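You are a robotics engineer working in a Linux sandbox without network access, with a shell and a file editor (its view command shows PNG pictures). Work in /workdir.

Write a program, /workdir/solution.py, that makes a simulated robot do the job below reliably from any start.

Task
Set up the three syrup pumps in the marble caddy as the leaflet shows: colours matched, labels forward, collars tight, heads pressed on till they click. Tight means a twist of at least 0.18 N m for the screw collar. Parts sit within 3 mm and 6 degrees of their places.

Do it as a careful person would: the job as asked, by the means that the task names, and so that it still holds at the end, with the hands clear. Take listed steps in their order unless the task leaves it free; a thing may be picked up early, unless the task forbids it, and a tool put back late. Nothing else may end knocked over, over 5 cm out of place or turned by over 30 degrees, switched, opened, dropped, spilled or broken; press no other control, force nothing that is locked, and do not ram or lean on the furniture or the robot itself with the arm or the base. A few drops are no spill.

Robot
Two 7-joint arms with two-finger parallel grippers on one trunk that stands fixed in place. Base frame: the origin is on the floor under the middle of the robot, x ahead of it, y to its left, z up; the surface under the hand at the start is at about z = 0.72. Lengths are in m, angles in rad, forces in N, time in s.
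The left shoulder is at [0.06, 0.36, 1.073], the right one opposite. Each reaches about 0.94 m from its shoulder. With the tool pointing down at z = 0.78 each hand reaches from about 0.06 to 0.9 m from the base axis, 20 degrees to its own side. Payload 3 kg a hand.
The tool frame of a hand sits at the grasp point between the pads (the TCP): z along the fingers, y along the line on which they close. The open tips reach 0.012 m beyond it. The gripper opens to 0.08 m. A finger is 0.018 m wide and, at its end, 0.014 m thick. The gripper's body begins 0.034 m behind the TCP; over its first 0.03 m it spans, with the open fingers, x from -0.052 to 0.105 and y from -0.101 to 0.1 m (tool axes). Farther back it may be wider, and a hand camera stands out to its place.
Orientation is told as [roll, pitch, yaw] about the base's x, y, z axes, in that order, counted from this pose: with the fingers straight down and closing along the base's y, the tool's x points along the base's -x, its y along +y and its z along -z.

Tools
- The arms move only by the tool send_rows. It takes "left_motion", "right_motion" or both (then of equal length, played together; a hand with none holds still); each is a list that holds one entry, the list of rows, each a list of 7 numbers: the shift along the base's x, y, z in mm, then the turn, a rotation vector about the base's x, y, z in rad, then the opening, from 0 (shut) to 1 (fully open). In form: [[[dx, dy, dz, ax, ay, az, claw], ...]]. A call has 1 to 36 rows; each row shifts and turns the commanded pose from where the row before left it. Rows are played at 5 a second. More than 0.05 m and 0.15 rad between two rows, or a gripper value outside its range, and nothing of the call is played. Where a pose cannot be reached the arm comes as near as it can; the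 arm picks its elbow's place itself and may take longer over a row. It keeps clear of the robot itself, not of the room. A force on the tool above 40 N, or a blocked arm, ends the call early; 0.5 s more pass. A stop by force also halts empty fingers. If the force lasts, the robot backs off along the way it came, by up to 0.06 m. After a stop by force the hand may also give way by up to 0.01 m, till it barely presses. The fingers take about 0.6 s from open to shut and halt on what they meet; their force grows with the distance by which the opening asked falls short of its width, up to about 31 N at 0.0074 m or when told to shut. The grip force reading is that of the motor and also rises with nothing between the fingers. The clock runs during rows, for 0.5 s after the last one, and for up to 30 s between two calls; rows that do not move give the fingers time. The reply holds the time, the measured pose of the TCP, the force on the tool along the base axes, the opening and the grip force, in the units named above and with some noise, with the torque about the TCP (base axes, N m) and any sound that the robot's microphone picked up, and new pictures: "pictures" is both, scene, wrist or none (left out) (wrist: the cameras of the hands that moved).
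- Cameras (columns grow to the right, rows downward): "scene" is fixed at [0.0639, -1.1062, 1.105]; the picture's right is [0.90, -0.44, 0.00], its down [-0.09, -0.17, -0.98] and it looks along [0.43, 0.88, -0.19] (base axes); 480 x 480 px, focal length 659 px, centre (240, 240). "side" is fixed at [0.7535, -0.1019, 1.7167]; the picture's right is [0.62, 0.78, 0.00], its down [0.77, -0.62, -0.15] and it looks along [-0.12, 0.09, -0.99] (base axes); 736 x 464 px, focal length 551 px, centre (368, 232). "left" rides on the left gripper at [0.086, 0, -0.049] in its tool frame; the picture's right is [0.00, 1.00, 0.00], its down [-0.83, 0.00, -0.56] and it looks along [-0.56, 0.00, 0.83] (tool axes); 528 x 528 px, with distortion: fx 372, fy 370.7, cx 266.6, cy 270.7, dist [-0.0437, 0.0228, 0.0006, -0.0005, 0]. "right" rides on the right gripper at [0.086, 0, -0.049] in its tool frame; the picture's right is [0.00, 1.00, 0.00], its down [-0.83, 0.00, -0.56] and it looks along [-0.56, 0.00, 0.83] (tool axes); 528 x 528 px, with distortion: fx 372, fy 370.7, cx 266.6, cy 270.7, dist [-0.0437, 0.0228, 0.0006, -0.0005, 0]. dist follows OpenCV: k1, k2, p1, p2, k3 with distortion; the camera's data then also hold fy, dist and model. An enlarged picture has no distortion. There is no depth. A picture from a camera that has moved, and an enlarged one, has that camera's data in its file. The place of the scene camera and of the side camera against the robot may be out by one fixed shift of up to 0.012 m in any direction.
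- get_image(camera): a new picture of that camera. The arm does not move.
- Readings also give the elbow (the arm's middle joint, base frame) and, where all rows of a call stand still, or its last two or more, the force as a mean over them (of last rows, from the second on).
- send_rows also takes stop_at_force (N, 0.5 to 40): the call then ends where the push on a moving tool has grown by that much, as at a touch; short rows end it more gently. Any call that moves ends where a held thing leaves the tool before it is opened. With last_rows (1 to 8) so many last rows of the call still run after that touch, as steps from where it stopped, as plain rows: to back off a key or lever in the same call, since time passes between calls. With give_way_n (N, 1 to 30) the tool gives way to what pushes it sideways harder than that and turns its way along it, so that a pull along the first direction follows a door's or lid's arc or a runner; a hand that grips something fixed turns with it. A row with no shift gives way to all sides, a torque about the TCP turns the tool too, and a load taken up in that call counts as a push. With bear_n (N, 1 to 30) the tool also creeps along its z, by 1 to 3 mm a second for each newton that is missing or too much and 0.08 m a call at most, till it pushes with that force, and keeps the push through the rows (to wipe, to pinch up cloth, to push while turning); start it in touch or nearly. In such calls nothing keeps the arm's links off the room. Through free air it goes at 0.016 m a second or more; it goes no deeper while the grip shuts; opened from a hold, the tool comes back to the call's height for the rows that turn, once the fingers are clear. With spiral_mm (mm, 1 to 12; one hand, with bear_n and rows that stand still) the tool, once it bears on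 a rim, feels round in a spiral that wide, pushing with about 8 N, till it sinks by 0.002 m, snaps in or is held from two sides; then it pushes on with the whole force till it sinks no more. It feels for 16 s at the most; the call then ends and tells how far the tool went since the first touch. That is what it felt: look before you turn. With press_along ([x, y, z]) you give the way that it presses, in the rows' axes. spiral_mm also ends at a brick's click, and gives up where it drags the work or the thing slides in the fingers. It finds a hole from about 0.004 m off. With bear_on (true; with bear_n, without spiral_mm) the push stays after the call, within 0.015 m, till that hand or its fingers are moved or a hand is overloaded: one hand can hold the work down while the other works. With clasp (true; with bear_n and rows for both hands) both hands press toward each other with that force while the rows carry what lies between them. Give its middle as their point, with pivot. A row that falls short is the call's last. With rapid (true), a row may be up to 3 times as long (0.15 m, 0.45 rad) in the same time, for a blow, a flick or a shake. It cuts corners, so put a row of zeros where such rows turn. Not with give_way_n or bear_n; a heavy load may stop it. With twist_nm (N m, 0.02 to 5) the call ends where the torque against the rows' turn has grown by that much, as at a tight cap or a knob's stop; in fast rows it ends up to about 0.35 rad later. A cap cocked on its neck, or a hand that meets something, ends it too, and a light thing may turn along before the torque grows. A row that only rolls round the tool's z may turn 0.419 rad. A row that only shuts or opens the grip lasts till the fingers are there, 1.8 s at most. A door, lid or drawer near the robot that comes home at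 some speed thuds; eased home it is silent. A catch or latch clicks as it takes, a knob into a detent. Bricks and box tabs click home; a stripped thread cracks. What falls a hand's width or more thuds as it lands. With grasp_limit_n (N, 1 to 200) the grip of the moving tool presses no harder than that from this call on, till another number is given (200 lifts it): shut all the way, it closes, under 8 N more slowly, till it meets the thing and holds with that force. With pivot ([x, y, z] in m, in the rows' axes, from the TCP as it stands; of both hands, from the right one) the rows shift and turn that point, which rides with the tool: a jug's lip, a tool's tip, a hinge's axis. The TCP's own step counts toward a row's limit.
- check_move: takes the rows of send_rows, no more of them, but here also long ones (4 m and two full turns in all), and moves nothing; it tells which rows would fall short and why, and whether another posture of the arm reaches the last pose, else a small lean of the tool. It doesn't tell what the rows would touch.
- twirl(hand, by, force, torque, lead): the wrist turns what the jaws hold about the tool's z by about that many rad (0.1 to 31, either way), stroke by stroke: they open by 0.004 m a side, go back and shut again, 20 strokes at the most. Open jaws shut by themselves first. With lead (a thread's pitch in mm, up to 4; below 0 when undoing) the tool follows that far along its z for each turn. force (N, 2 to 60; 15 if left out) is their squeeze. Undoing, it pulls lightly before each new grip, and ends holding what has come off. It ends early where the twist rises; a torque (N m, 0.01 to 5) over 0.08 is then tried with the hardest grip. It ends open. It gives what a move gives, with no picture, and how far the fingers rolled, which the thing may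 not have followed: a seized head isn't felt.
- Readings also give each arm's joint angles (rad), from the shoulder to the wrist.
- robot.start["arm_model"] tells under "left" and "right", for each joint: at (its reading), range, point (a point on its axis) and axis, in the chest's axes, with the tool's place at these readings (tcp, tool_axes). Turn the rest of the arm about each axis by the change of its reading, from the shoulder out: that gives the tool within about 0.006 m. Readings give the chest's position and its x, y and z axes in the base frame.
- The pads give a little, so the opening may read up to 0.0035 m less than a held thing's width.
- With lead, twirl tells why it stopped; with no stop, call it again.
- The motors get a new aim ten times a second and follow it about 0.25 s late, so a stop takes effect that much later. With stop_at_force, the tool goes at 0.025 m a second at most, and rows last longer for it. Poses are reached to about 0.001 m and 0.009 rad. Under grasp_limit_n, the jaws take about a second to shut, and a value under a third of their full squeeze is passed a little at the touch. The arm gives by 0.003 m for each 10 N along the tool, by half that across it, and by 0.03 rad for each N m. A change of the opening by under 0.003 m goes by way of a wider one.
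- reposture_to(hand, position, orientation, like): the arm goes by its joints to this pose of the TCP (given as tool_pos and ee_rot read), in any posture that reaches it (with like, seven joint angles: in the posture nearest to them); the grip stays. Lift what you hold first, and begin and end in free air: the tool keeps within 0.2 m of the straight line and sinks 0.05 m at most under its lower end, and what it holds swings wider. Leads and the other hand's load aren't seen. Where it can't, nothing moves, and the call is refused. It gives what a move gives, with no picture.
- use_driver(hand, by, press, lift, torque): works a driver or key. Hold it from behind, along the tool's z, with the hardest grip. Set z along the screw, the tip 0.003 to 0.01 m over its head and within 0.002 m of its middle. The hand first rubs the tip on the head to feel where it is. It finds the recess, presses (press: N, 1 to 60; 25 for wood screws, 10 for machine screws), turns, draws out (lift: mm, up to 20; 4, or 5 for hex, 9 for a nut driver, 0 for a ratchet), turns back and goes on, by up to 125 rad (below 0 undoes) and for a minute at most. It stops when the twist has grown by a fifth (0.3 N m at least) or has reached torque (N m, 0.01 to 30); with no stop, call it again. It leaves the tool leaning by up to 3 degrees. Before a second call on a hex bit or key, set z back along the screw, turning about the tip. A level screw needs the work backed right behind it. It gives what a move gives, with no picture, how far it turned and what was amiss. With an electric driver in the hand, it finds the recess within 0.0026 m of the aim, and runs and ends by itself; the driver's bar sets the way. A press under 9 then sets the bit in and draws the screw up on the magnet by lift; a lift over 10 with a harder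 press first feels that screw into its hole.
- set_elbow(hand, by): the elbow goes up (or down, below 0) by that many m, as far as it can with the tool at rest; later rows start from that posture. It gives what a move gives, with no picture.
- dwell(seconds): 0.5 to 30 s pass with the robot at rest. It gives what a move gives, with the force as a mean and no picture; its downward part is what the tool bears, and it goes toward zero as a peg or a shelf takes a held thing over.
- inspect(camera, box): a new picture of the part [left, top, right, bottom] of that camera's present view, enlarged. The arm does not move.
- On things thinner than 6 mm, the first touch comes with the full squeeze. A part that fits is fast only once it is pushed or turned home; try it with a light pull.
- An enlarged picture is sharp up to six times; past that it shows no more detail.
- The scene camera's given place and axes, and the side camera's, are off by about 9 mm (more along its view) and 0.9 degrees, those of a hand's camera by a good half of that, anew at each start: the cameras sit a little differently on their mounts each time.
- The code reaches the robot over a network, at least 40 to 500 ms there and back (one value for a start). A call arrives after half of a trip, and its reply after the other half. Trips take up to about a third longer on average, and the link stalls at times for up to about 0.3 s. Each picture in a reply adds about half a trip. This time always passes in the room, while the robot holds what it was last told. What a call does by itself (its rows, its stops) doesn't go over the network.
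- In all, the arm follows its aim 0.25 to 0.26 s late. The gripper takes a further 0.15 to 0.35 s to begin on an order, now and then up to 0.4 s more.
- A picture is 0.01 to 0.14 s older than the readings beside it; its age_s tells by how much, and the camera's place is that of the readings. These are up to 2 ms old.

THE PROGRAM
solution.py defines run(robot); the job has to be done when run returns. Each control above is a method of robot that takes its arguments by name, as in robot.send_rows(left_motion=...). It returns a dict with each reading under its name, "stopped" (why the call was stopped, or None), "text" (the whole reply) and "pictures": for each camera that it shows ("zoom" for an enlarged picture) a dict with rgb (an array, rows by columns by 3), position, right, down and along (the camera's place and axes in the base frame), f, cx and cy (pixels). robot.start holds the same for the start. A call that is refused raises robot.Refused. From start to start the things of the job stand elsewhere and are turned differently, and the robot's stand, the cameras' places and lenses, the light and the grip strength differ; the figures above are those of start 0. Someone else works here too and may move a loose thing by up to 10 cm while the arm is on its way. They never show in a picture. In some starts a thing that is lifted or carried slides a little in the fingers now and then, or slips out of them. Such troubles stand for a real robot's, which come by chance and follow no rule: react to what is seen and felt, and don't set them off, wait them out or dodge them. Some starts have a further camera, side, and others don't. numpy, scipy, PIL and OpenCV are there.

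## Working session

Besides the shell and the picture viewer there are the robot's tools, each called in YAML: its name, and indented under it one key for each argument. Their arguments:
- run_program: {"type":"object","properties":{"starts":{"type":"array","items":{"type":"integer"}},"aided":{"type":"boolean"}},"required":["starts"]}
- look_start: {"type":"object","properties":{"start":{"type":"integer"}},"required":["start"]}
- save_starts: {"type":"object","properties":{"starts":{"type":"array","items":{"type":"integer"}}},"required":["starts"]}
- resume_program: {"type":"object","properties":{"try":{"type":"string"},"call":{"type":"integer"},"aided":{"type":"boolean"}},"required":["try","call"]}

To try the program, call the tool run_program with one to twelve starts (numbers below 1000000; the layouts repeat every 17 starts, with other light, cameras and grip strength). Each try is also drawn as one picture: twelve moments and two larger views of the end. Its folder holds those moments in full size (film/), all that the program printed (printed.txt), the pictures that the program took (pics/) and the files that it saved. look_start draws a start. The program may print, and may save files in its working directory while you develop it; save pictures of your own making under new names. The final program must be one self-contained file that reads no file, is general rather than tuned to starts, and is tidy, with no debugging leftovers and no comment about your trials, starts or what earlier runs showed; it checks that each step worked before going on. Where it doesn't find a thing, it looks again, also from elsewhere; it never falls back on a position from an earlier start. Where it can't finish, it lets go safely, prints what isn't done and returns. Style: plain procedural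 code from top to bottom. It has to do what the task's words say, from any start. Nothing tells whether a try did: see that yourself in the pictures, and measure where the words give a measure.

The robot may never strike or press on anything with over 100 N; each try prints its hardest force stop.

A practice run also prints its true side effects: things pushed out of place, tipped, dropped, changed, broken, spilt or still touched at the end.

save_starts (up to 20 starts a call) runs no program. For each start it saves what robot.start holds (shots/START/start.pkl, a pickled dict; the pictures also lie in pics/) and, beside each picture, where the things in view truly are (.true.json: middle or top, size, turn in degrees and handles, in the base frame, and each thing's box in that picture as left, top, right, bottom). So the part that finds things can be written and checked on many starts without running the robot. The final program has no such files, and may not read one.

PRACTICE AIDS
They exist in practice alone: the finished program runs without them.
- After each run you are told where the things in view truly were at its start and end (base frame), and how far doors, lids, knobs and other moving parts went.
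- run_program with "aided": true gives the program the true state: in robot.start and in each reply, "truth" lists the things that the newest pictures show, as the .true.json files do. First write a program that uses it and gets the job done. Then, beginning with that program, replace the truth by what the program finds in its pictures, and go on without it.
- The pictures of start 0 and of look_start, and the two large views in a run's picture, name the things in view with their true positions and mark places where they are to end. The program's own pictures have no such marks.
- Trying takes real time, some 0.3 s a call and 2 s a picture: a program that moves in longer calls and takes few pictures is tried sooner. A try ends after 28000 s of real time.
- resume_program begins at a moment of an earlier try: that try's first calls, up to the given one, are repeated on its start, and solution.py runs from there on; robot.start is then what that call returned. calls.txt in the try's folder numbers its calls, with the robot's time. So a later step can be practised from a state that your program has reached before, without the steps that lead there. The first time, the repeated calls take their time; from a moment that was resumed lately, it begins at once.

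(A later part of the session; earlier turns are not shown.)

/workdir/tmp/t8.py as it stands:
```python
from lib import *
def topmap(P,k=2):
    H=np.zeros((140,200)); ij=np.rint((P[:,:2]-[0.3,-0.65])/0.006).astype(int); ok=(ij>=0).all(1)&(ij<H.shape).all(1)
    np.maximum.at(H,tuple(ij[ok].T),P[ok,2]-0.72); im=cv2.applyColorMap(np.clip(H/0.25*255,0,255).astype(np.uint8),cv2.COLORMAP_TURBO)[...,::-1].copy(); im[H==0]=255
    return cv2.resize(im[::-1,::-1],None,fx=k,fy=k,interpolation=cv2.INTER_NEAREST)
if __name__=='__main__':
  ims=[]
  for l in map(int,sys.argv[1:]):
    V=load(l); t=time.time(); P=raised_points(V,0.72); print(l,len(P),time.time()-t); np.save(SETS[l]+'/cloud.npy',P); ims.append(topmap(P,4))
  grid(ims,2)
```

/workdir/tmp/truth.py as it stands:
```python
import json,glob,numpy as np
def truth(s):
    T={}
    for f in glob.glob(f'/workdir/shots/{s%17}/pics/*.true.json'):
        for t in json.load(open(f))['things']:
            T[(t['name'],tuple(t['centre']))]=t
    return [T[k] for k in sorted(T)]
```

View /workdir/tmp/a.png

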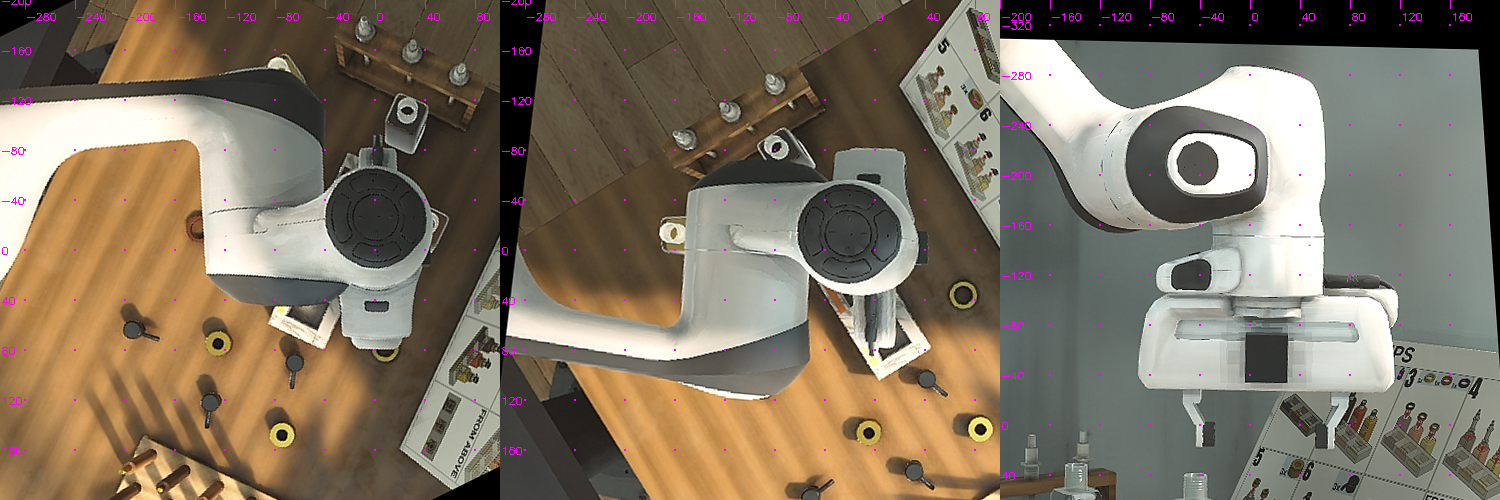

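```bash
cd /workdir; ls; wc -l src/*.py tmp/*.py; cat src/a_motion.py
```

```text
pics
runs
shots
solution.py
src
start0
tmp
  113 src/a_motion.py
  153 src/b_vision.py
  207 src/c_models.py
  192 src/d_plan.py
   38 tmp/base.py
   57 tmp/cal.py
   28 tmp/cal2.py
   28 tmp/cal3.py
    6 tmp/g1.py
    9 tmp/g2.py
   20 tmp/geo.py
   40 tmp/lib.py
   23 tmp/m.py
   10 tmp/mont.py
    7 tmp/r.py
   19 tmp/rep.py
    8 tmp/show.py
   30 tmp/survey0.py
   16 tmp/survey1.py
   14 tmp/t1.py
   10 tmp/t10.py
    9 tmp/t2.py
   43 tmp/t3.py
   31 tmp/t4.py
   21 tmp/t5.py
   18 tmp/t6.py
   15 tmp/t7.py
   10 tmp/t8.py
   28 tmp/t9.py
    7 tmp/truth.py
 1210 total
import math

import cv2
import numpy as np
from scipy import fft
from scipy.optimize import least_squares
from scipy.spatial.transform import Rotation

HANDS = ("right", "left")
SIDE = {"right": -1, "left": 1}
UP = np.array([0.0, 0.0, 1.0])
TOOL_DOWN = np.diag([-1.0, 1.0, -1.0])
WRIST_LENGTH = 0.207
PARK = (0.38, 0.48, 1.06)
# x, y (toward the hand's own side), z, pitch, yaw (as for the right hand)
STATIONS = [(0.46, 0.29, 1.08, 0.40, 0.0), (0.46, 0.08, 1.08, 0.40, 0.0), (0.62, 0.06, 1.08, 0.20, 0.0),
            (0.67, 0.29, 1.08, 0.25, 0.0), (0.62, 0.16, 1.05, 0.15, -1.3), (0.60, 0.10, 0.99, -0.15, 0.4),
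            (0.56, 0.26, 1.07, 0.20, 1.6), (0.72, 0.27, 1.07, 0.30, 1.6), (0.76, 0.08, 1.07, 0.45, 3.3),
            (0.79, 0.28, 1.07, 0.45, 3.1)]

S = {}


def call(name, **arguments):
    S["reply"] = getattr(S["robot"], name)(**arguments)
    S["heard"] += str(S["reply"].get("heard") or "")
    return S["reply"]


def wrap(angle):
    return (angle + np.pi) % (2 * np.pi) - np.pi


def matrix(angles):
    return Rotation.from_euler("xyz", angles).as_matrix()


def shoulder(hand):
    return np.array([0.06, 0.36 * SIDE[hand], 1.073])


def bearing(hand, position):
    away = np.asarray(position) - shoulder(hand)
    return np.arctan2(away[..., 1], away[..., 0])


def unwind(hand, position, yaw):
    middle = bearing(hand, position) - SIDE[hand] * np.pi / 4
    return middle + wrap(yaw - middle)


def tool(hand):
    position = np.array(S["reply"][hand + "_tool_pos"], float)
    angles = np.array(S["reply"][hand + "_ee_rot"], float)
    guess = bearing(hand, position) + SIDE[hand] * S["reply"][hand + "_joint angles"][6]
    angles[2] = guess + wrap(angles[2] - guess)
    return position, angles


def send(hand, rows, **options):
    rows = [[float(value) for value in row] + [S["claw"][hand]] for row in rows]
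    pictures = options.pop("pictures", "none")
    while True:
        reply = call("send_rows", **{hand + "_motion": [rows[:36]]}, **options,
                     pictures=pictures if len(rows) <= 36 else "none")
        rows = rows[36:]
        if reply["stopped"] or not rows:
            return reply


def route(hand, position, angles):
    """A smooth way to a pose on which the wrist goes straight, so that it stays within reach."""
    start, start_angles = tool(hand)
    count = math.ceil(1.5 * max(np.linalg.norm(position - start) / 0.035, np.linalg.norm(angles - start_angles) / 0.13, 0.6))
    share = np.linspace(0, 1, count + 1)[:, None]
    share = share * share * (3 - 2 * share)
    turns = Rotation.from_euler("xyz", start_angles + share * (angles - start_angles))
    lean = turns.apply(UP * WRIST_LENGTH) * [1, 1, 0]
    return start + lean[0] + share * (position + lean[-1] - start - lean[0]) - lean, turns


def move(hand, position, angles, rest=2, **options):
    points, turns = route(hand, np.array(position, float), np.array(angles, float))
    rows = np.c_[np.diff(points, axis=0) * 1000, (turns[1:] * turns[:-1].inv()).as_rotvec()]
    return send(hand, list(rows) + [[0] * 6] * rest, **options)


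def settle(hand, position, angles, within=0.0005):
    for _ in range(4):
        now, now_angles = tool(hand)
        if np.linalg.norm((now - position) * [1, 1, 0.5]) < within and abs(now_angles - angles).max() < 0.008:
            break
        move(hand, position, angles)


def set_jaws(hand, opening, **options):
    S["claw"][hand] = min(opening / 0.08, 1.0)
    return send(hand, [[0] * 6] * 3, **options)[hand + "_gripper_width"]


def lower(hand, position, angles, force, step):
    """Goes down to a pose step by step, holding the line; tells whether it met something on the way."""
    for _ in range(60):
        now, now_angles = tool(hand)
        drop = min(now[2] - position[2], step)
        if drop < 0.0004:
            break
        shift = np.r_[0.7 * (position - now)[:2], -drop] * 1000
        turn = 0.5 * Rotation.from_matrix(matrix(angles) @ matrix(now_angles).T).as_rotvec()
        count = math.ceil(drop / 0.003)
        if send(hand, [np.r_[shift, turn] / count] * count, stop_at_force=force)["stopped"]:
            return True
    return False
```

```bash
cd /workdir; cat src/b_vision.py src/c_models.py
```

```text
def edge_field(image):
    """Edge direction as (cos 2a, sin 2a), scaled by the edge's strength against its surroundings."""
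    gx, gy = cv2.Scharr(image, cv2.CV_32F, 1, 0) / 32, cv2.Scharr(image, cv2.CV_32F, 0, 1) / 32
    mean = np.full((1, 3), 1 / 3, np.float32)
    xx, yy, xy = (cv2.transform(product, mean) for product in (gx * gx, gy * gy, gx * gy))
    scale = np.sqrt((xx + yy + 1e-7) * (cv2.GaussianBlur(xx + yy, (0, 0), 3) + 0.015 ** 2))
    return np.dstack([(xx - yy) / scale, 2 * xy / scale])


def project(view, points):
    local = (points - view["p"]) @ view["R"]
    depth = np.maximum(local[..., 2], 1e-3)
    x, y = np.clip(local[..., 0] / depth, -3, 3), np.clip(local[..., 1] / depth, -3, 3)
    k1, k2, p1, p2, k3 = view["D"].tolist()
    r2 = x * x + y * y
    gain = 1 + r2 * (k1 + r2 * (k2 + r2 * k3))
    (fx, _, cx), (_, fy, cy), _ = view["K"].tolist()
    return np.stack([fx * (x * gain + 2 * p1 * x * y + p2 * (r2 + 2 * x * x)) + cx,
                     fy * (y * gain + p1 * (r2 + 2 * y * y) + 2 * p2 * x * y) + cy], -1)


def sample(image, pixels):
    return cv2.remap(image, np.asarray(pixels, np.float32), None, cv2.INTER_LINEAR)


def place_camera(view):
    fix = S["mount"][view["hand"]]
    view["R"] = view["R0"] @ Rotation.from_rotvec(fix[3:]).as_matrix()
    view["p"] = view["p0"] + view["R0"] @ fix[:3]


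def mask_fingers(view, margin):
    mask = np.zeros(view["rgb"].shape[:2], np.uint8)
    mask[3:-3, 3:-3] = 1
    position, axes = view["tool"]
    for side in (-1, 1):
        corners = [[x * (half + margin), side * (view["width"] / 2 + y), z]
                   for z, half, thick in ((0.012 + margin, 0.009, 0.015), (-0.008, 0.0105, 0.02), (-0.034, 0.0115, 0.03))
                   for x in (-1, 1) for y in (-margin, thick + margin)]
        outline = project(view, position + np.array(corners) @ axes.T)
        cv2.fillConvexPoly(mask, cv2.convexHull(outline.astype(np.int32)), 0)
    view["mask"] = mask


def make_view(hand, reply):
    picture = reply["pictures"][hand]
    axes = np.column_stack([picture["right"], picture["down"], picture["along"]])
    view = {"hand": hand, "rgb": picture["rgb"], "D": np.array(picture.get("dist", np.zeros(5)), float),
            "K": np.array([[picture["f"], 0, picture["cx"]], [0, picture.get("fy", picture["f"]), picture["cy"]], [0, 0, 1]]),
            "R0": Rotation.from_matrix(axes).as_matrix(), "p0": np.array(picture["position"], float),
            "tool": (np.array(reply[hand + "_tool_pos"], float), matrix(reply[hand + "_ee_rot"]) @ TOOL_DOWN),
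            "width": reply[hand + "_gripper_width"]}
    view["log"] = cv2.GaussianBlur(np.log(view["rgb"].astype(np.float32) + 10), (0, 0), 0.7)
    view["field"] = edge_field(view["log"])
    place_camera(view)
    mask_fingers(view, 0.001)
    return view


def levelled_grey(view, blur, gain):
    grey = view["log"].mean(2)
    return np.clip(128 + gain * (grey - cv2.GaussianBlur(grey, (0, 0), blur)), 0, 255).astype(np.uint8)


def ray_gaps(views, first, second, rays_first, rays_second):
    axes, places = np.array([view["R"] for view in views]), np.array([view["p"] for view in views])
    a, b = np.einsum("nij,nj->ni", axes[first], rays_first), np.einsum("nij,nj->ni", axes[second], rays_second)
    base, normal = places[second] - places[first], np.cross(a, b)
    size = (normal * normal).sum(1) + 1e-12
    along_a, along_b = (np.cross(base, b) * normal).sum(1) / size, (np.cross(base, a) * normal).sum(1) / size
    gap = (base * normal).sum(1) / np.sqrt(size) / np.hypot(along_a, along_b) * views[0]["K"][0, 0]
    return gap, (np.minimum(along_a, along_b) > 0.1) & (np.maximum(along_a, along_b) < 1.5)


def calibrate(views):
    """Finds how the two hand cameras really sit, so that rays to the same spots meet."""
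    features, matches = [], []
    finder = cv2.SIFT_create(1500, contrastThreshold=0.015, enable_precise_upscale=True)
    for view in views:
        mask_fingers(view, 0.012)
        keys, looks = finder.detectAndCompute(levelled_grey(view, 25, 120), view["mask"])
        small = np.array([key.size < 12 for key in keys])
        flat = cv2.undistortPoints(np.array([key.pt for key in keys])[small, None], view["K"], view["D"])[:, 0]
        rays = np.c_[flat, np.ones(len(flat))]
        features.append((rays / np.linalg.norm(rays, axis=1)[:, None], np.sqrt(looks / looks.sum(1)[:, None])[small]))
    for i, (rays, looks) in enumerate(features):
        for j, (other_rays, other_looks) in enumerate(features[:i]):
            if np.linalg.norm(views[i]["p"] - views[j]["p"]) > 0.05:
                likeness = looks @ other_looks.T
                best, top = likeness.argmax(1), np.partition(likeness, -2, axis=1)[:, -2:]
                good = (1 - top[:, 1] < 0.64 * (1 - top[:, 0])) & (likeness.argmax(0)[best] == np.arange(len(best)))
                matches.append(np.c_[np.tile([i, j], (good.sum(), 1)), rays[good], other_rays[best[good]]])
    matches = np.vstack(matches)

    def gaps(fix, chosen):
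        S["mount"] = {"right": fix[:6], "left": fix[6:]}
        for view in views:
            place_camera(view)
        return ray_gaps(views, chosen[:, 0].astype(int), chosen[:, 1].astype(int), chosen[:, 2:5], chosen[:, 5:])

    fix, usual = np.zeros(12), np.tile([0.02] * 3 + [0.04] * 3, 2)
    for gate, softness in ((15, 3), (4, 1), (1.5, 0.3)):
        gap, in_range = gaps(fix, matches)
        kept = matches[in_range & (abs(gap) < gate)]
        fix = least_squares(lambda trial: np.r_[gaps(trial, kept)[0], trial / usual], fix,
                            loss="cauchy", f_scale=softness, x_scale=0.01).x
    gap = gaps(fix, kept)[0]
    for view in views:
        mask_fingers(view, 0.001)
    return len(kept) > 300 and np.median(abs(gap)) < 0.5


def depth_map(first, second):
    """Depths from two neighbouring views, for an ideal camera at the first one's place."""
    right = second["p"] - first["p"]
    base = np.linalg.norm(right)
    down = np.cross(first["R"][:, 2], right / base)
    down /= np.linalg.norm(down)
    axes = np.column_stack([right / base, down, np.cross(right / base, down)])
    rays = np.dstack(np.meshgrid(np.arange(-264, 264) / 372, np.arange(-264, 264) / 372) + (np.ones((528, 528)),)) @ axes.T
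    images, masks = [], []
    for view in (first, second):
        pixels = project(view, view["p"] + rays)
        masks.append(cv2.erode(sample(view["mask"], pixels), np.ones((15, 15), np.uint8)))
        images.append(np.pad(sample(levelled_grey(view, 12, 200), pixels), ((0, 0), (96, 0)), constant_values=128))
    matcher = cv2.StereoSGBM_create(0, 96, 5, 200, 1600, 1, 31, 12, 60, 1, cv2.STEREO_SGBM_MODE_SGBM_3WAY)
    shift = matcher.compute(*images)[:, 96:] / 16
    partner = np.dstack(np.meshgrid(np.arange(528.0), np.arange(528.0)))
    partner[..., 0] -= shift
    detail = cv2.blur(abs(cv2.Sobel(images[0][:, 96:], cv2.CV_32F, 1, 0)), (3, 3))
    good = (shift > 8) & (masks[0] > 0) & (sample(masks[1], partner) > 0) & (detail > 12)
    return first["p"], axes, rays, np.where(good, 372 * base / np.maximum(shift, 1), np.nan)


def raised_points(views, table):
    """Points above the table that several pairs of views agree on."""
    maps, found = [depth_map(*pair) for pair in zip(views[::2], views[1::2])], []
    for origin, _, rays, depth in maps:
        points = (origin + rays * depth[..., None])[::2, ::2].reshape(-1, 3)
        points = points[(points[:, 2] > table + 0.012) & (points[:, 2] < table + 0.33) & (points[:, 0] > 0.2)]
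        agree, through = np.zeros(len(points)), np.zeros(len(points))
        for other_origin, axes, _, other_depth in maps:
            local = (points - other_origin) @ axes
            pixels = np.clip(np.rint(local[:, :2] / np.maximum(local[:, 2:], 0.01) * 372 + 264), 0, 527).astype(int)
            beyond = other_depth[pixels[:, 1], pixels[:, 0]] - local[:, 2]
            agree += abs(beyond) < 0.006
            through += beyond > 0.02
        found.append(points[(agree >= 2) & (agree > through)])
    found = np.vstack(found)
    cells, counts = np.unique(np.rint(found / 0.006), axis=0, return_counts=True)
    return cells[counts >= 3] * 0.006


# A model is a table of edge points in mm, about the middle of the thing's foot, with its front toward -y:
# point, direction, the normals of the two faces that meet there, and the radius if it is a rod's outline.
def circle(z, radius, seen="always"):
    angle = np.linspace(0, 2 * np.pi, int(16 + 2 * radius), endpoint=False)
    out = np.c_[np.cos(angle), np.sin(angle), 0 * angle]
    normal = out * {"always": 0, "outside": 1, "inside": -1}[seen]
    return np.c_[out * radius + UP * z, np.cross(UP, out), normal, normal, 0 * angle]


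def line(start, end, faces=((0, 0, 0), (0, 0, 0)), radius=0.0, spacing=3.5):
    start, end = np.array(start, float), np.array(end, float)
    length = np.linalg.norm(end - start)
    count = max(2, round(length / spacing))
    share = (np.arange(count)[:, None] + 0.5) / count
    return np.c_[start + share * (end - start), np.tile(np.r_[(end - start) / length, faces[0], faces[1], radius], (count, 1))]


def rod(start, end, radius, faces=((0, 0, 0), (0, 0, 0)), spacing=2):
    return np.vstack([line(start, end, faces, side * radius, spacing) for side in (-1, 1)])


def frame(x, y, z, half_x, half_y, seen="always", corner=0):
    edges = []
    for nx, ny in ((1, 0), (0, 1), (-1, 0), (0, -1)):
        middle = np.array([x + nx * half_x, y + ny * half_y, z])
        half = np.array([-ny * (half_x - corner), nx * (half_y - corner), 0])
        normal = np.array([nx, ny, 0]) * (seen == "outside")
        edges.append(line(middle - half, middle + half, (normal, normal)))
    return np.vstack(edges)


def rounded_box(half, low, high, radius):
    edges, inner = [], half - radius
    for nx, ny in ((1, 0), (0, 1), (-1, 0), (0, -1)):
        face, turned = np.array([nx, ny, 0]), np.array([-ny, nx, 0])
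        one, other = inner * (face + turned), inner * (face - turned)
        edges.append(rod(one + UP * (low + radius), one + UP * (high - radius), radius, (face, turned), 3.5))
        for z, lid in ((low + radius, -UP), (high - radius, UP)):
            edges.append(rod(one + UP * z, other + UP * z, radius, (face, lid), 3.5))
    return np.vstack(edges)


POCKETS = (-85, 0, 85)
MODELS = {
    "caddy": np.vstack([frame(0, 0, 34, 130, 42), frame(0, 0, 0, 130, 42, "outside")]
                       + [frame(x, 0, 34, 24.1, 24.1) for x in POCKETS] + [frame(x, -33, 34, 24.7, 4.5) for x in POCKETS]),
    "bottle": np.vstack([circle(128, 12.4), circle(100, 12.6), rod((0, 0, 102), (0, 0, 126), 12.7),
                         frame(0, 0, 84, 20.75, 20.75, corner=3), rounded_box(23, 0, 100, 5)]),
    "ring": np.vstack([circle(9, 19), circle(9, 14), circle(0, 19, "outside"), circle(0, 14, "inside")]),
    "pump": np.vstack([circle(146, 4), circle(132, 7), circle(114, 12.25), rod((0, 0, 133), (0, 0, 146), 4),
                       rod((0, 0, 116), (0, 0, 132), 7), circle(112, 12.25, "outside")]),
    "collar": np.vstack([circle(19, 17.1), circle(19, 7.6), circle(0, 17.5, "outside"), rod((0, 0, 0), (0, 0, 17), 17.5)]),
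    "head": np.vstack([circle(24, 11), circle(22.3, 12.9), circle(0, 10.5, "outside"), rod((0, -14, 19.4), (0, -32, 19.4), 2.9)]),
}
FRONT = ((0, -1, 0), (0, -1, 0))
LABEL = np.vstack([line((-17, -23.2, z), (17, -23.2, z), FRONT) for z in (40, 68, 76)]
                  + [line((x, -23.2, 41), (x, -23.2, 75), FRONT) for x in (-18.5, 18.5)])
# The room that each thing takes: outlines at their heights, solid from there down to the height given.
SOLIDS = {
    "caddy": [(frame(0, 0, 34, 131, 43), 0)],
    "bottle": [(frame(0, 0, 100, 23, 23), 0), (circle(128, 12.7), 100)],
    "ring": [(circle(9, 19), 0)],
    "pump": [(circle(112, 3), 0), (circle(114, 12.3), 100), (circle(132, 7), 70), (circle(146, 4), 132)],
    "collar": [(circle(19, 17.5), 0)],
    "head": [(circle(24, 13), 0), (frame(0, -24, 23, 3, 15), 13)],
}


def solids(thing):
    return [thing["p"] + np.vstack([top[:, :3], top[:, :3] * [1, 1, 0] + UP * low]) @ thing["R"].T / 1000
            for top, low in SOLIDS[thing["kind"]]]


def heading(axes):
    return math.atan2(axes[1, 0] - axes[0, 1], axes[0, 0] + axes[1, 1])


def spin(yaw):
    return matrix([0, 0, yaw])


def edge_pixels(model, position, axes, view):
    """The model's edge points that a view can show: in space, in the picture, and their normals in the picture."""
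    points, along = position + model[:, :3] @ axes.T / 1000, model[:, 3:6] @ axes.T
    sight = view["p"] - points
    sight /= np.linalg.norm(sight, axis=1)[:, None]
    across = np.cross(along, sight)
    length = np.linalg.norm(across, axis=1)
    outward = across / (length[:, None] + 1e-9) * np.sign(model[:, 12:])
    points = points + outward * abs(model[:, 12:]) / 1000
    one, other = model[:, 6:9] @ axes.T, model[:, 9:12] @ axes.T
    facing = np.where(model[:, 12] == 0, np.maximum((one * sight).sum(1), (other * sight).sum(1)) > 0.15,
                      np.minimum((one * outward).sum(1), (other * outward).sum(1)) > -0.05)
    pixels = project(view, points)
    shown = (facing | ~model[:, 6:12].any(1)) & (length > 0.3) & (sample(view["mask"], pixels[None])[0] > 0)
    points, pixels = points[shown], pixels[shown]
    step = project(view, points + along[shown] * 1e-4) - pixels
    return points, pixels, np.c_[-step[:, 1], step[:, 0]] / np.linalg.norm(step, axis=1)[:, None]


def edge_profiles(view, pixels, normals, offsets):
    field = sample(view["field"], pixels[:, None] + normals[:, None] * offsets[:, None])
    return (field[..., 0] * (normals[:, :1] ** 2 - normals[:, 1:] ** 2) + field[..., 1] * 2 * normals[:, :1] * normals[:, 1:])


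def match(model, position, axes, views):
    """How well the model's edges lie on edges of the views: near 0 for chance, about 1 for a clear thing."""
    total, count = 0.0, 0
    for view in views:
        _, pixels, normals = edge_pixels(model, position, axes, view)
        if len(pixels):
            total += edge_profiles(view, pixels, normals, np.array([-0.7, 0, 0.7])).max(1).sum()
            count += len(pixels)
    return total / (count + 0.1 * len(model))


def fit(model, position, axes, views, spread, centre=None, basis=np.eye(3)):
    """Shifts and turns the model onto the views' edges; spread: how far off it may be along and about the basis."""
    spread, rounds = np.array(spread, float), 4
    random, offsets = np.random.default_rng(0), np.arange(-40, 40.1, 0.5)
    pivot = np.zeros(3) if centre is None else axes.T @ (centre - position)
    moved = np.zeros(6)
    for stage in range(rounds):
        centre, slopes, profiles = position + axes @ pivot, [], []
        for view in views:
            points, pixels, normals = edge_pixels(model, position, axes, view)
            if len(points):
                pull = np.column_stack([((project(view, points + e * 1e-5) - pixels) * normals).sum(1) / 1e-5 for e in np.eye(3)])
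                slopes.append(np.c_[pull @ basis, np.cross(points - centre, pull) @ basis] * spread)
                profiles.append(edge_profiles(view, pixels, normals, offsets))
        if not slopes:
            break
        slopes, profiles = np.vstack(slopes).astype(np.float32), np.vstack(profiles).astype(np.float32)
        starts = np.arange(len(slopes)) * len(offsets) + len(offsets) // 2
        mean, shape = np.zeros(6), np.eye(6) * 0.4 ** stage
        for _ in range(7):
            trials = mean + random.standard_normal((60 + 25 * np.count_nonzero(spread) ** 2, 6)) @ shape
            blur = np.clip(0.5 * np.median(np.linalg.norm(slopes @ shape.T, axis=1)), 0.8, 6)
            smooth = cv2.GaussianBlur(profiles, (0, 1), blur).ravel()
            shifts = np.clip(np.rint(2 * (trials.astype(np.float32) @ slopes.T)), -80, 80).astype(np.int32)
            scores = smooth[starts + shifts].mean(1) - 0.004 * ((trials + moved) ** 2 * (spread > 0)).sum(1)
            best = trials[np.argsort(scores)[-len(trials) // 10:]]
            shape = np.linalg.cholesky(0.8 * np.cov(best.T) + 0.2 * shape.T @ shape).T
            mean = best.mean(0)
        moved += mean
        axes = Rotation.from_rotvec(basis @ (mean * spread)[3:]).as_matrix() @ axes
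        position = centre + basis @ (mean * spread)[:3] - axes @ pivot
    return position, axes, match(model, position, axes, views)


def plane_field(views, z, xs, ys):
    """The edges that all views agree on at one height, as seen from above."""
    grid = np.stack(np.meshgrid(xs[::4], ys[::4]) + (np.full((len(ys) // 4, len(xs) // 4), z),), -1)
    grid[..., :2] += 1.5 * (xs[1] - xs[0])
    total, count = 0, 0
    for view in views:
        pixels = cv2.resize(project(view, grid).astype(np.float32), (len(xs), len(ys)))
        shown = cv2.erode(sample(view["mask"], pixels), np.ones((5, 5), np.uint8))
        total = total + edge_field(sample(view["log"], pixels)) * shown[..., None]
        count = count + shown.astype(np.float32)
    return total / (count[..., None] + 0.1 * len(views))


def candidates(kind, views, z, box, number):
    """The likeliest places and turns of an upright thing with its foot at height z within the box."""
    model, step = MODELS[kind], 0.002 if kind == "caddy" else 0.001
    level = model[(model[:, 5] == 0) & ~model[:, 6:12].any(1)].copy()
    level[:, :3] += np.cross(level[:, 3:6], UP) * level[:, 12:]
    half = int(np.linalg.norm(level[:, :2], axis=1).max() / 1000 / step) + 3
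    xs, ys = (low + step * (np.arange(int((high - low) / step + 2 * half) // 4 * 4) - half) for low, high in (box[:2], box[2:]))
    size = (fft.next_fast_len(len(ys)), fft.next_fast_len(len(xs)))
    spectra = {height: fft.fft2(cv2.GaussianBlur(plane_field(views, z + height / 1000, xs, ys), (0, 0), 0.9)
                                .view(np.complex64)[..., 0], size) for height in set(level[:, 2])}
    yaws = np.radians({"caddy": np.arange(0, 360, 2), "bottle": np.arange(0, 90, 6), "head": np.arange(0, 360, 8)}.get(kind, [0]))
    best, best_yaw = np.full((len(ys), len(xs)), -9.0), np.zeros((len(ys), len(xs)))
    for yaw in yaws:
        product = 0
        for height, spectrum in spectra.items():
            edges, kernel = level[level[:, 2] == height], np.zeros(size, np.complex64)
            columns, rows = np.rint((edges[:, :3] @ spin(yaw).T)[:, :2] / 1000 / step).astype(int).T
            np.add.at(kernel, (-rows, -columns), -np.exp(-2j * (np.arctan2(edges[:, 4], edges[:, 3]) + yaw)) / len(level))
            product = product + spectrum * fft.fft2(kernel)
        score = fft.ifft2(product).real[:len(ys), :len(xs)]
        best_yaw[score > best] = yaw
        best = np.maximum(best, score)
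    best, found = np.ascontiguousarray(best[half:-half, half:-half]), []
    for _ in range(number):
        row, column = np.unravel_index(best.argmax(), best.shape)
        found.append((np.array([xs[column + half], ys[row + half], z]), spin(best_yaw[row + half, column + half]), best.max()))
        cv2.circle(best, (int(column), int(row)), 12, -9, -1)
    return found


def tints(points, normal, position, axes, views):
    """The log colour of a patch of the thing in each view, or nan where the view doesn't face it."""
    points, result = position + np.asarray(points) @ axes.T / 1000, np.full((len(views), 3), np.nan)
    for row, view in zip(result, views):
        pixels, sight = project(view, points)[None], view["p"] - points.mean(0)
        if sample(view["mask"], pixels).all() and sight @ axes @ normal > 0.25 * np.linalg.norm(sight):
            row[:] = np.median(sample(view["log"], pixels)[0], 0)
    return result


def patch(xs, ys, zs):
    return np.stack(np.meshgrid(xs, ys, zs), -1).reshape(-1, 3)
```

```bash
cd /workdir; cat src/d_plan.py; cat tmp/t9.py tmp/lib.py tmp/survey1.py
```

```text
STEPS = ("bottle", "ring", "pump", "collar", "head")
FLAVOURS = ("chocolate", "caramel", "vanilla")
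# width and height of the grip, the ledge that the fingertips stay above, the height of the whole part,
# and the heights of its foot over the table where it enters its place and where it comes to rest
PARTS = {
    "bottle": {"width": 0.025, "grip": 0.118, "ledge": 0.100, "height": 0.128, "entry": 0.034, "seat": 0.010},
    "ring": {"width": 0.038, "grip": 0.0, "ledge": 0.0, "height": 0.009, "entry": 0.138, "seat": 0.110},
    "pump": {"width": 0.014, "grip": 0.129, "ledge": 0.114, "height": 0.146, "entry": 0.138, "seat": 0.026},
    "collar": {"width": 0.035, "grip": 0.018, "ledge": 0.0, "height": 0.019, "entry": 0.172, "seat": 0.1303},
    "head": {"width": 0.026, "grip": 0.021, "ledge": 0.0, "height": 0.024, "entry": 0.172, "seat": 0.158},
}
TIGHT_COLLAR = 0.1238
FACING = ("bottle", "head")
JAW_ROOM = 0.016
MAP_CORNER, MAP_CELL, MAP_SHAPE = np.array([0.0, -0.9]), 0.002, (700, 900)
MARGINS = ((0.0015, np.inf), (0.005, 4.0), (0.010, 1.5), (0.018, 0.5))
YAWS = np.radians(np.arange(0, 360, 5))
PITCHES = np.arange(-6, 7) / 10


def box_points(xs, ys, zs):
    """Points on the sides of a box in the tool's frame and on its end toward the fingertips."""
    points = patch(*(np.linspace(low, high, math.ceil((high - low) / step) + 1)
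                     for (low, high), step in zip((xs, ys, zs), (0.0065, 0.0065, 0.02))))
    return points[np.isin(points[:, 0], xs) | np.isin(points[:, 1], ys) | (points[:, 2] == zs[1])]


HAND_BODY = np.vstack([box_points((-0.052, 0.035), (-0.102, 0.102), (-0.094, -0.034)),
                       box_points((0.035, 0.107), (-0.02, 0.02), (-0.074, -0.034))]
                      + [circle(z, 55)[::3, :3] / 1000 for z in (-120, -150, -180)])
FINGER = np.vstack([box_points((-0.0095, 0.0095), (0, 0.015), (-0.008, 0.012)),
                    box_points((-0.011, 0.011), (0, 0.026), (-0.034, -0.012))])
BOWL = np.vstack([circle(-60 * math.cos(angle), 60 * math.sin(angle))[::4, :3] for angle in np.arange(0.1, 1.6, 0.24)]) / 1000


def cells(points):
    index = np.clip(np.rint((points[..., :2] - MAP_CORNER) / MAP_CELL), 0, np.array(MAP_SHAPE) - 1).astype(np.int32)
    return index[..., 0], index[..., 1]


def height_map(things, clutter=True):
    top = np.zeros(MAP_SHAPE, np.float32)
    if clutter:
        np.maximum.at(top, cells(S["clutter"]), S["clutter"][:, 2])
        top = cv2.dilate(top, np.ones((3, 3), np.uint8))
    for thing in things:
        for points in solids(thing):
            outline = cv2.convexHull(np.column_stack(cells(points)[::-1]))
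            top = np.maximum(top, cv2.fillConvexPoly(np.zeros_like(top), outline, float(points[:, 2].max())))
    return top


def widened(top, by):
    return cv2.dilate(top, cv2.getStructuringElement(cv2.MORPH_ELLIPSE, (2 * round(by / MAP_CELL) + 1,) * 2))


def obstacles(things):
    top = height_map(things)
    return [widened(top, margin + 0.002) + margin for margin, _ in MARGINS]


def others(*left_out):
    return [thing for thing in S["things"] if not any(thing is other for other in left_out + (S["held"],))]


def wrist_centres(hand, positions, axes):
    end = positions - WRIST_LENGTH * axes[:, :, 2]
    out = end - shoulder(hand)
    out -= axes[:, :, 2] * (out * axes[:, :, 2]).sum(1)[:, None]
    return end, end - 0.088 * out / np.linalg.norm(out, axis=1)[:, None]


def pose_costs(hand, positions, pitches, yaws, opening, maps):
    """How awkward each pose is for reach, wrist range and nearness to things; infinite where it can't be."""
    axes = Rotation.from_euler("xyz", np.c_[0 * yaws, pitches, yaws]).as_matrix() @ TOOL_DOWN
    end, wrist = wrist_centres(hand, positions, axes)
    raised = wrist_centres(hand, np.c_[positions[:, :2], np.maximum(positions[:, 2], S["table"] + 0.3)], axes)[1]
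    stretch = np.maximum(*(np.linalg.norm(point - shoulder(hand), axis=1) for point in (wrist, raised)))
    twist = abs(wrap(yaws - bearing(hand, end) + SIDE[hand] * np.pi / 4))
    costs = (np.maximum(stretch - 0.66, 0) / 0.035) ** 2 + (np.maximum(twist - 2, 0) / 0.6) ** 2 + 0.03 * twist
    costs[(stretch > 0.706) | (stretch < 0.28) | (twist > 2.65)] = np.inf
    live = np.isfinite(costs)
    positions, axes, end, wrist = positions[live], axes[live], end[live], wrist[live]
    span = wrist - shoulder(hand)
    length = np.linalg.norm(span, axis=1)[:, None]
    span /= length
    rise, toward = UP - span * span[:, 2:], (0.3266 ** 2 - 0.3928 ** 2 + length ** 2) / (2 * length)
    elbow = shoulder(hand) + span * toward + rise / np.linalg.norm(rise, axis=1)[:, None] * np.sqrt(0.3266 ** 2 - toward ** 2)
    aside = np.cross(end - wrist, axes[:, :, 2]) / 0.088 * 0.045
    balls = [end, (end + wrist) / 2, wrist + aside, wrist - aside] + [wrist + share * (elbow - wrist) for share in (0.15, 0.3, 0.45)]
    fingers = np.vstack([(FINGER + [0, opening / 2, 0]) * [1, side, 1] for side in (-1, 1)])
    points = np.concatenate([positions[:, None] + np.vstack([fingers, HAND_BODY]) @ axes.transpose(0, 2, 1)]
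                            + [ball[:, None] + BOWL for ball in balls], axis=1)
    index, nearness = cells(points), np.zeros(len(points))
    for top, (_, penalty) in zip(maps[::-1], MARGINS[::-1]):
        nearness[(points[..., 2] < top[index]).any(1)] = penalty
    nearness[points[:, len(fingers):, 2].min(1, initial=9) < S["table"] + 0.008] = np.inf
    costs[live] += nearness
    return costs


def grip_height(kind, pitch):
    return np.maximum(PARTS[kind]["grip"], PARTS[kind]["ledge"] + 0.012 * np.cos(pitch) + 0.009 * abs(np.sin(pitch)) + 0.0015)


def site_costs(kind, foot, things, turn=0.0):
    """The costs of holding an upright part at a place, by hand, pitch and yaw."""
    pitches, yaws = (grid.ravel() for grid in np.meshgrid(PITCHES, YAWS + turn, indexing="ij"))
    positions, maps = foot + UP * grip_height(kind, pitches)[:, None], obstacles(things)
    costs = [pose_costs(hand, positions, pitches, yaws, PARTS[kind]["width"] + JAW_ROOM, maps) + (pitches / 0.33) ** 2
             for hand in HANDS]
    return np.reshape(costs, (2, len(PITCHES), len(YAWS)))


def spout_costs(kind, turn):
    """Keeps the fingers off a head's spout; turn is the head's heading."""
    return np.where((kind == "head") & (abs(np.cos(YAWS - turn)) > 0.68), np.inf, 0)


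def pick_costs(thing, things=None):
    around = [other for other in things or others() if other is not thing and not same_stack(other, thing)]
    return site_costs(thing["kind"], thing["p"], around) + spout_costs(thing["kind"], heading(thing["R"]))


def same_stack(thing, other):
    return thing["pocket"] is not None and thing["pocket"] == other["pocket"]


def placed(kind, pocket):
    return next((thing for thing in S["things"] if thing["kind"] == kind and thing["pocket"] == pocket), None)


def support(kind, pocket):
    return S["caddy"] if kind == "bottle" else placed("bottle" if kind in ("ring", "pump") else "pump", pocket)


def seat(kind, pocket):
    below = support(kind, pocket)
    if below is None or below is S["caddy"]:
        middle = S["caddy"]["p"] + S["caddy"]["R"][:, 0] * POCKETS[pocket] / 1000
    else:
        middle = below["p"] + below["R"][:, 2] * PARTS[below["kind"]]["height"]
    return np.r_[middle[:2], S["table"] + PARTS[kind]["seat"]]


def place_costs(thing, foot, pocket=None, turn=0.0):
    around = [other for other in others(thing) if pocket is None or other["pocket"] != pocket]
    return site_costs(thing["kind"], foot, around, turn)


def best_transfer(thing, picks, foot, pocket=None, goal_heading=None):
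    """The best way to take a part and set it down in one go."""
    turn = 0.0 if goal_heading is None else goal_heading - heading(thing["R"])
    places = place_costs(thing, foot, pocket, turn)
    total = picks + (places.min(2, keepdims=True) if goal_heading is None else places)
    h, i, j = np.unravel_index(total.argmin(), total.shape)
    k = places[h, i].argmin() if goal_heading is None else j
    return {"cost": total[h, i, j], "hand": HANDS[h], "pitch": PITCHES[i], "pick_yaw": YAWS[j], "place_yaw": YAWS[k] + turn,
            "pick_cost": picks.min(), "place_cost": places.min(), "places": places, "turn": turn}


def finished_stacks(kinds):
    return [{"kind": kind, "p": seat(kind, pocket), "R": S["caddy"]["R"], "pocket": pocket} for kind in kinds for pocket in range(3)]


def free_spot(thing):
    """An open spot on the table, among the things of the job, that both hands reach well."""
    top = height_map(others(thing) + finished_stacks(STEPS))
    low, tall = (cv2.distanceTransform((top < S["table"] + height).astype(np.uint8), cv2.DIST_L2, 5) * MAP_CELL
                 for height in (0.004, 0.045))
    (x_low, y_low), (x_high, y_high) = S["extent"]
    spots = patch(np.arange(min(x_low, 0.4), x_high, 0.01), np.arange(y_low, y_high, 0.01), [S["table"]])
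    far = np.maximum(*(np.linalg.norm((spots - shoulder(hand))[:, :2], axis=1) for hand in HANDS))
    costs = (12 * np.maximum(0.075 - low[cells(spots)], 0) + 4 * np.maximum(0.15 - tall[cells(spots)], 0)
             + 4 * np.maximum(far - 0.7, 0) + 0.1 * np.linalg.norm(spots - thing["p"], axis=1))
    return spots[costs.argmin()]


def best_relay(thing, picks, places, goal_heading):
    """The best way to set a part down on a free spot, turned so that it can go on to its place from there."""
    spot = free_spot(thing)
    there, now, options = place_costs(thing, spot), heading(thing["R"]), []
    if goal_heading is None:
        first = (picks.min(2) + there.min(2)).min()
        return first + (there.min(2) + places.min(2)).min(), spot, None
    for steps in range(0, len(YAWS), 2):
        turned = np.roll(there, -steps, axis=2)
        options.append(((picks + turned).min() + (turned + places + spout_costs(thing["kind"], now)).min(), now + YAWS[steps]))
    cost, new_heading = min(options)
    return cost, spot, new_heading
from lib import *
from t8 import topmap
def world(l):
    T=true_things(l); S.update(table=0.72,held=None)
    S['things']=[dict(kind=q['kind'],p=q['p'],R=spin(q['yaw']),colour=q['colour'],pocket=None) for q in T]
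    S['caddy']=[t for t in S['things'] if t['kind']=='caddy'][0]
    f=SETS[l]+'/cloud.npy'
    if not os.path.exists(f): np.save(f,raised_points(load(l),0.72))
    P=np.load(f); top=height_map(S['things'],False)
    S['clutter']=P[P[:,2]>np.maximum(widened(top,0.016)[cells(P)]+0.012,np.where(widened(top,0.03)[cells(P)]>0,0.745,0))]
    xy=np.array([t['p'][:2] for t in S['things']]); S['extent']=(xy.min(0),xy.max(0))
if __name__=='__main__':
  import itertools
  for l in map(int,sys.argv[1:]):
    world(l); out=''; t0=time.time()
    for kind in STEPS:
        out+=' |'+kind[0].upper()
        for n in range(3):
            todo=[t for t in S['things'] if t['kind']==kind and t['pocket'] is None]; free=[k for k in range(3) if placed(kind,k) is None]
            g=heading(S['caddy']['R']) if kind in FACING else None
            picks=[pick_costs(t) for t in todo]
            plans={(i,k):best_transfer(t,picks[i],seat(kind,k),k,g) for i,t in enumerate(todo) for k in free if t['colour'] in (None,k)}
            pairs=min((list(enumerate(o)) for o in itertools.permutations(free) if all(q in plans for q in enumerate(o))),key=lambda ps:sum(min(plans[q]['cost'],20) for q in ps))
            i,k=max(pairs,key=lambda q:min(plans[q]['place_cost'],20)-min(plans[q]['pick_cost'],30)); pl=plans[i,k]; t=todo[i]
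            out+=' %.1f'%pl['cost']+('%s%+d'%(pl['hand'][0],pl['pitch']*10+np.sign(pl['pitch'])*.1) if pl['pitch'] else '')
            if pl['cost']>2: out+='(%.1f,%.1f;%.1f)'%(pl['pick_cost'],pl['place_cost'],best_relay(t,picks[i],pl['places'],g)[0] if kind!='pump' else 0)
            t.update(p=seat(kind,k),R=S['caddy']['R'],pocket=k)
    print(l,'%ds'%(time.time()-t0),out,flush=True)
import sys,glob,pickle,time,os
for f in sorted(glob.glob('/workdir/src/[a-e]_*.py')): exec(compile(open(f).read(),f,'exec'))
from truth import truth
np.set_printoptions(precision=2,suppress=True,linewidth=220)
SETS={int(d.split('start')[1])%17:d for d in glob.glob('/workdir/runs/01[234]_start*')}
def load(l):
    d=SETS[l]; S['mount']={h:np.zeros(6) for h in HANDS}; c=d+'/mount.pkl'
    if os.path.exists(c): S['mount']=pickle.load(open(c,'rb'))
    V=[make_view(h,{'pictures':{h:pic},h+'_tool_pos':p,h+'_ee_rot':a,h+'_gripper_width':0.08}) for h,pic,p,a,q,e in pickle.load(open(d+'/log.pkl','rb'))]
    if not os.path.exists(c):
        t=time.time(); ok=calibrate(V); pickle.dump(S['mount'],open(c,'wb')); print(l,ok,'%.1f'%(time.time()-t),S['mount']['right']*1000,S['mount']['left']*1000)
    return V
def save(f,im): cv2.imwrite(f,np.ascontiguousarray(im[...,::-1]))
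def grid(ims,cols,f='/workdir/tmp/a.png'):
    ims=list(ims)
    while len(ims)%cols: ims.append(ims[0]*0)
    save(f,np.vstack([np.hstack(ims[i:i+cols]) for i in range(0,len(ims),cols)]))
def true_things(l):
    T=[]
    for t in truth(l):
        n=t['name']; k=[w for w in ('caddy','bottle','ring','collar','head','pump') if w in n][0]
        p=np.array(t['centre'],float); p[2]-=t['size'][2]/2; y=np.radians(t['yaw'])
        if k=='head': p[:2]-=0.0125*np.array([np.sin(y),-np.cos(y)])
        c=[i for i,w in enumerate((('choc','brown'),('caramel','orange'),('vanilla','yellow'))) if any(q in n for q in w)]
        T.append(dict(kind=k,p=p,yaw=y,colour=c[0] if c else None))
    return T
X0=np.array([-1.79,-1.11,1.77,2.25,-1.84,-5.47,1.45,1.97,10.57,2.16,-6.48,-9.24])/1000
def old(run,i,w=0.08):
    tag,h,pic,(p,R)=pickle.load(open('/workdir/runs/%s_start0/log.pkl'%run,'rb'))[i]
    S['mount']={'left':X0[:6],'right':X0[6:]}
    return make_view(h,{'pictures':{h:pic},h+'_tool_pos':p,h+'_ee_rot':Rotation.from_matrix(R).as_euler('xyz'),h+'_gripper_width':w})
def overlay(v,items,size=500,half=None,gain=True):
    px=[edge_pixels(m,p,R,v)[1] for m,p,R in items]; a=np.vstack(px)
    if not len(a): return np.zeros((size,size,3),np.uint8)
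    c=(a.min(0)+a.max(0))/2; h=half or (a.max(0)-a.min(0)).max()/2*1.25+4; k=size/2/h
    im=cv2.warpAffine(v['rgb'],np.array([[k,0,size/2-k*c[0]],[0,k,size/2-k*c[1]]]),(size,size),flags=cv2.INTER_CUBIC)
    if gain: im=np.clip(255*(im/np.percentile(im,99.5))**0.7,0,255).astype(np.uint8)
    for q,col in zip(px,[(0,255,0),(255,0,255),(0,255,255),(255,0,0)]*4):
        for u in (q-c)*k+size/2: cv2.circle(im,(int(u[0]*16),int(u[1]*16)),16,col,-1,cv2.LINE_AA,4)
    return im

import pickle
def run(robot):
    S.update(robot=robot, reply=robot.start, claw={"left": 1.0, "right": 1.0})
    log=[]; f=open('out.txt','w')
    park('left')
    for hand in HANDS:
        for x,y,z,pitch,yaw in STATIONS:
            angles=np.array([0,pitch,-SIDE[hand]*yaw])
            for shift in (-0.015,0.015):
                p=np.array([x,y*SIDE[hand],z])+matrix(angles)[:,1]*shift
                r=move(hand,p,angles,rest=3,pictures='wrist')
                print(hand,np.round(tool(hand)[0]-p,4),np.round(tool(hand)[1]-angles,3),r[hand+'_joint angles'],r['stopped'],r['t'],file=f)
                log.append((hand,r['pictures'][hand],r[hand+'_tool_pos'],r[hand+'_ee_rot'],r[hand+'_joint angles'],r[hand+'_elbow']))
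        park(hand)
    pickle.dump(log,open('log.pkl','wb')); f.close()
```

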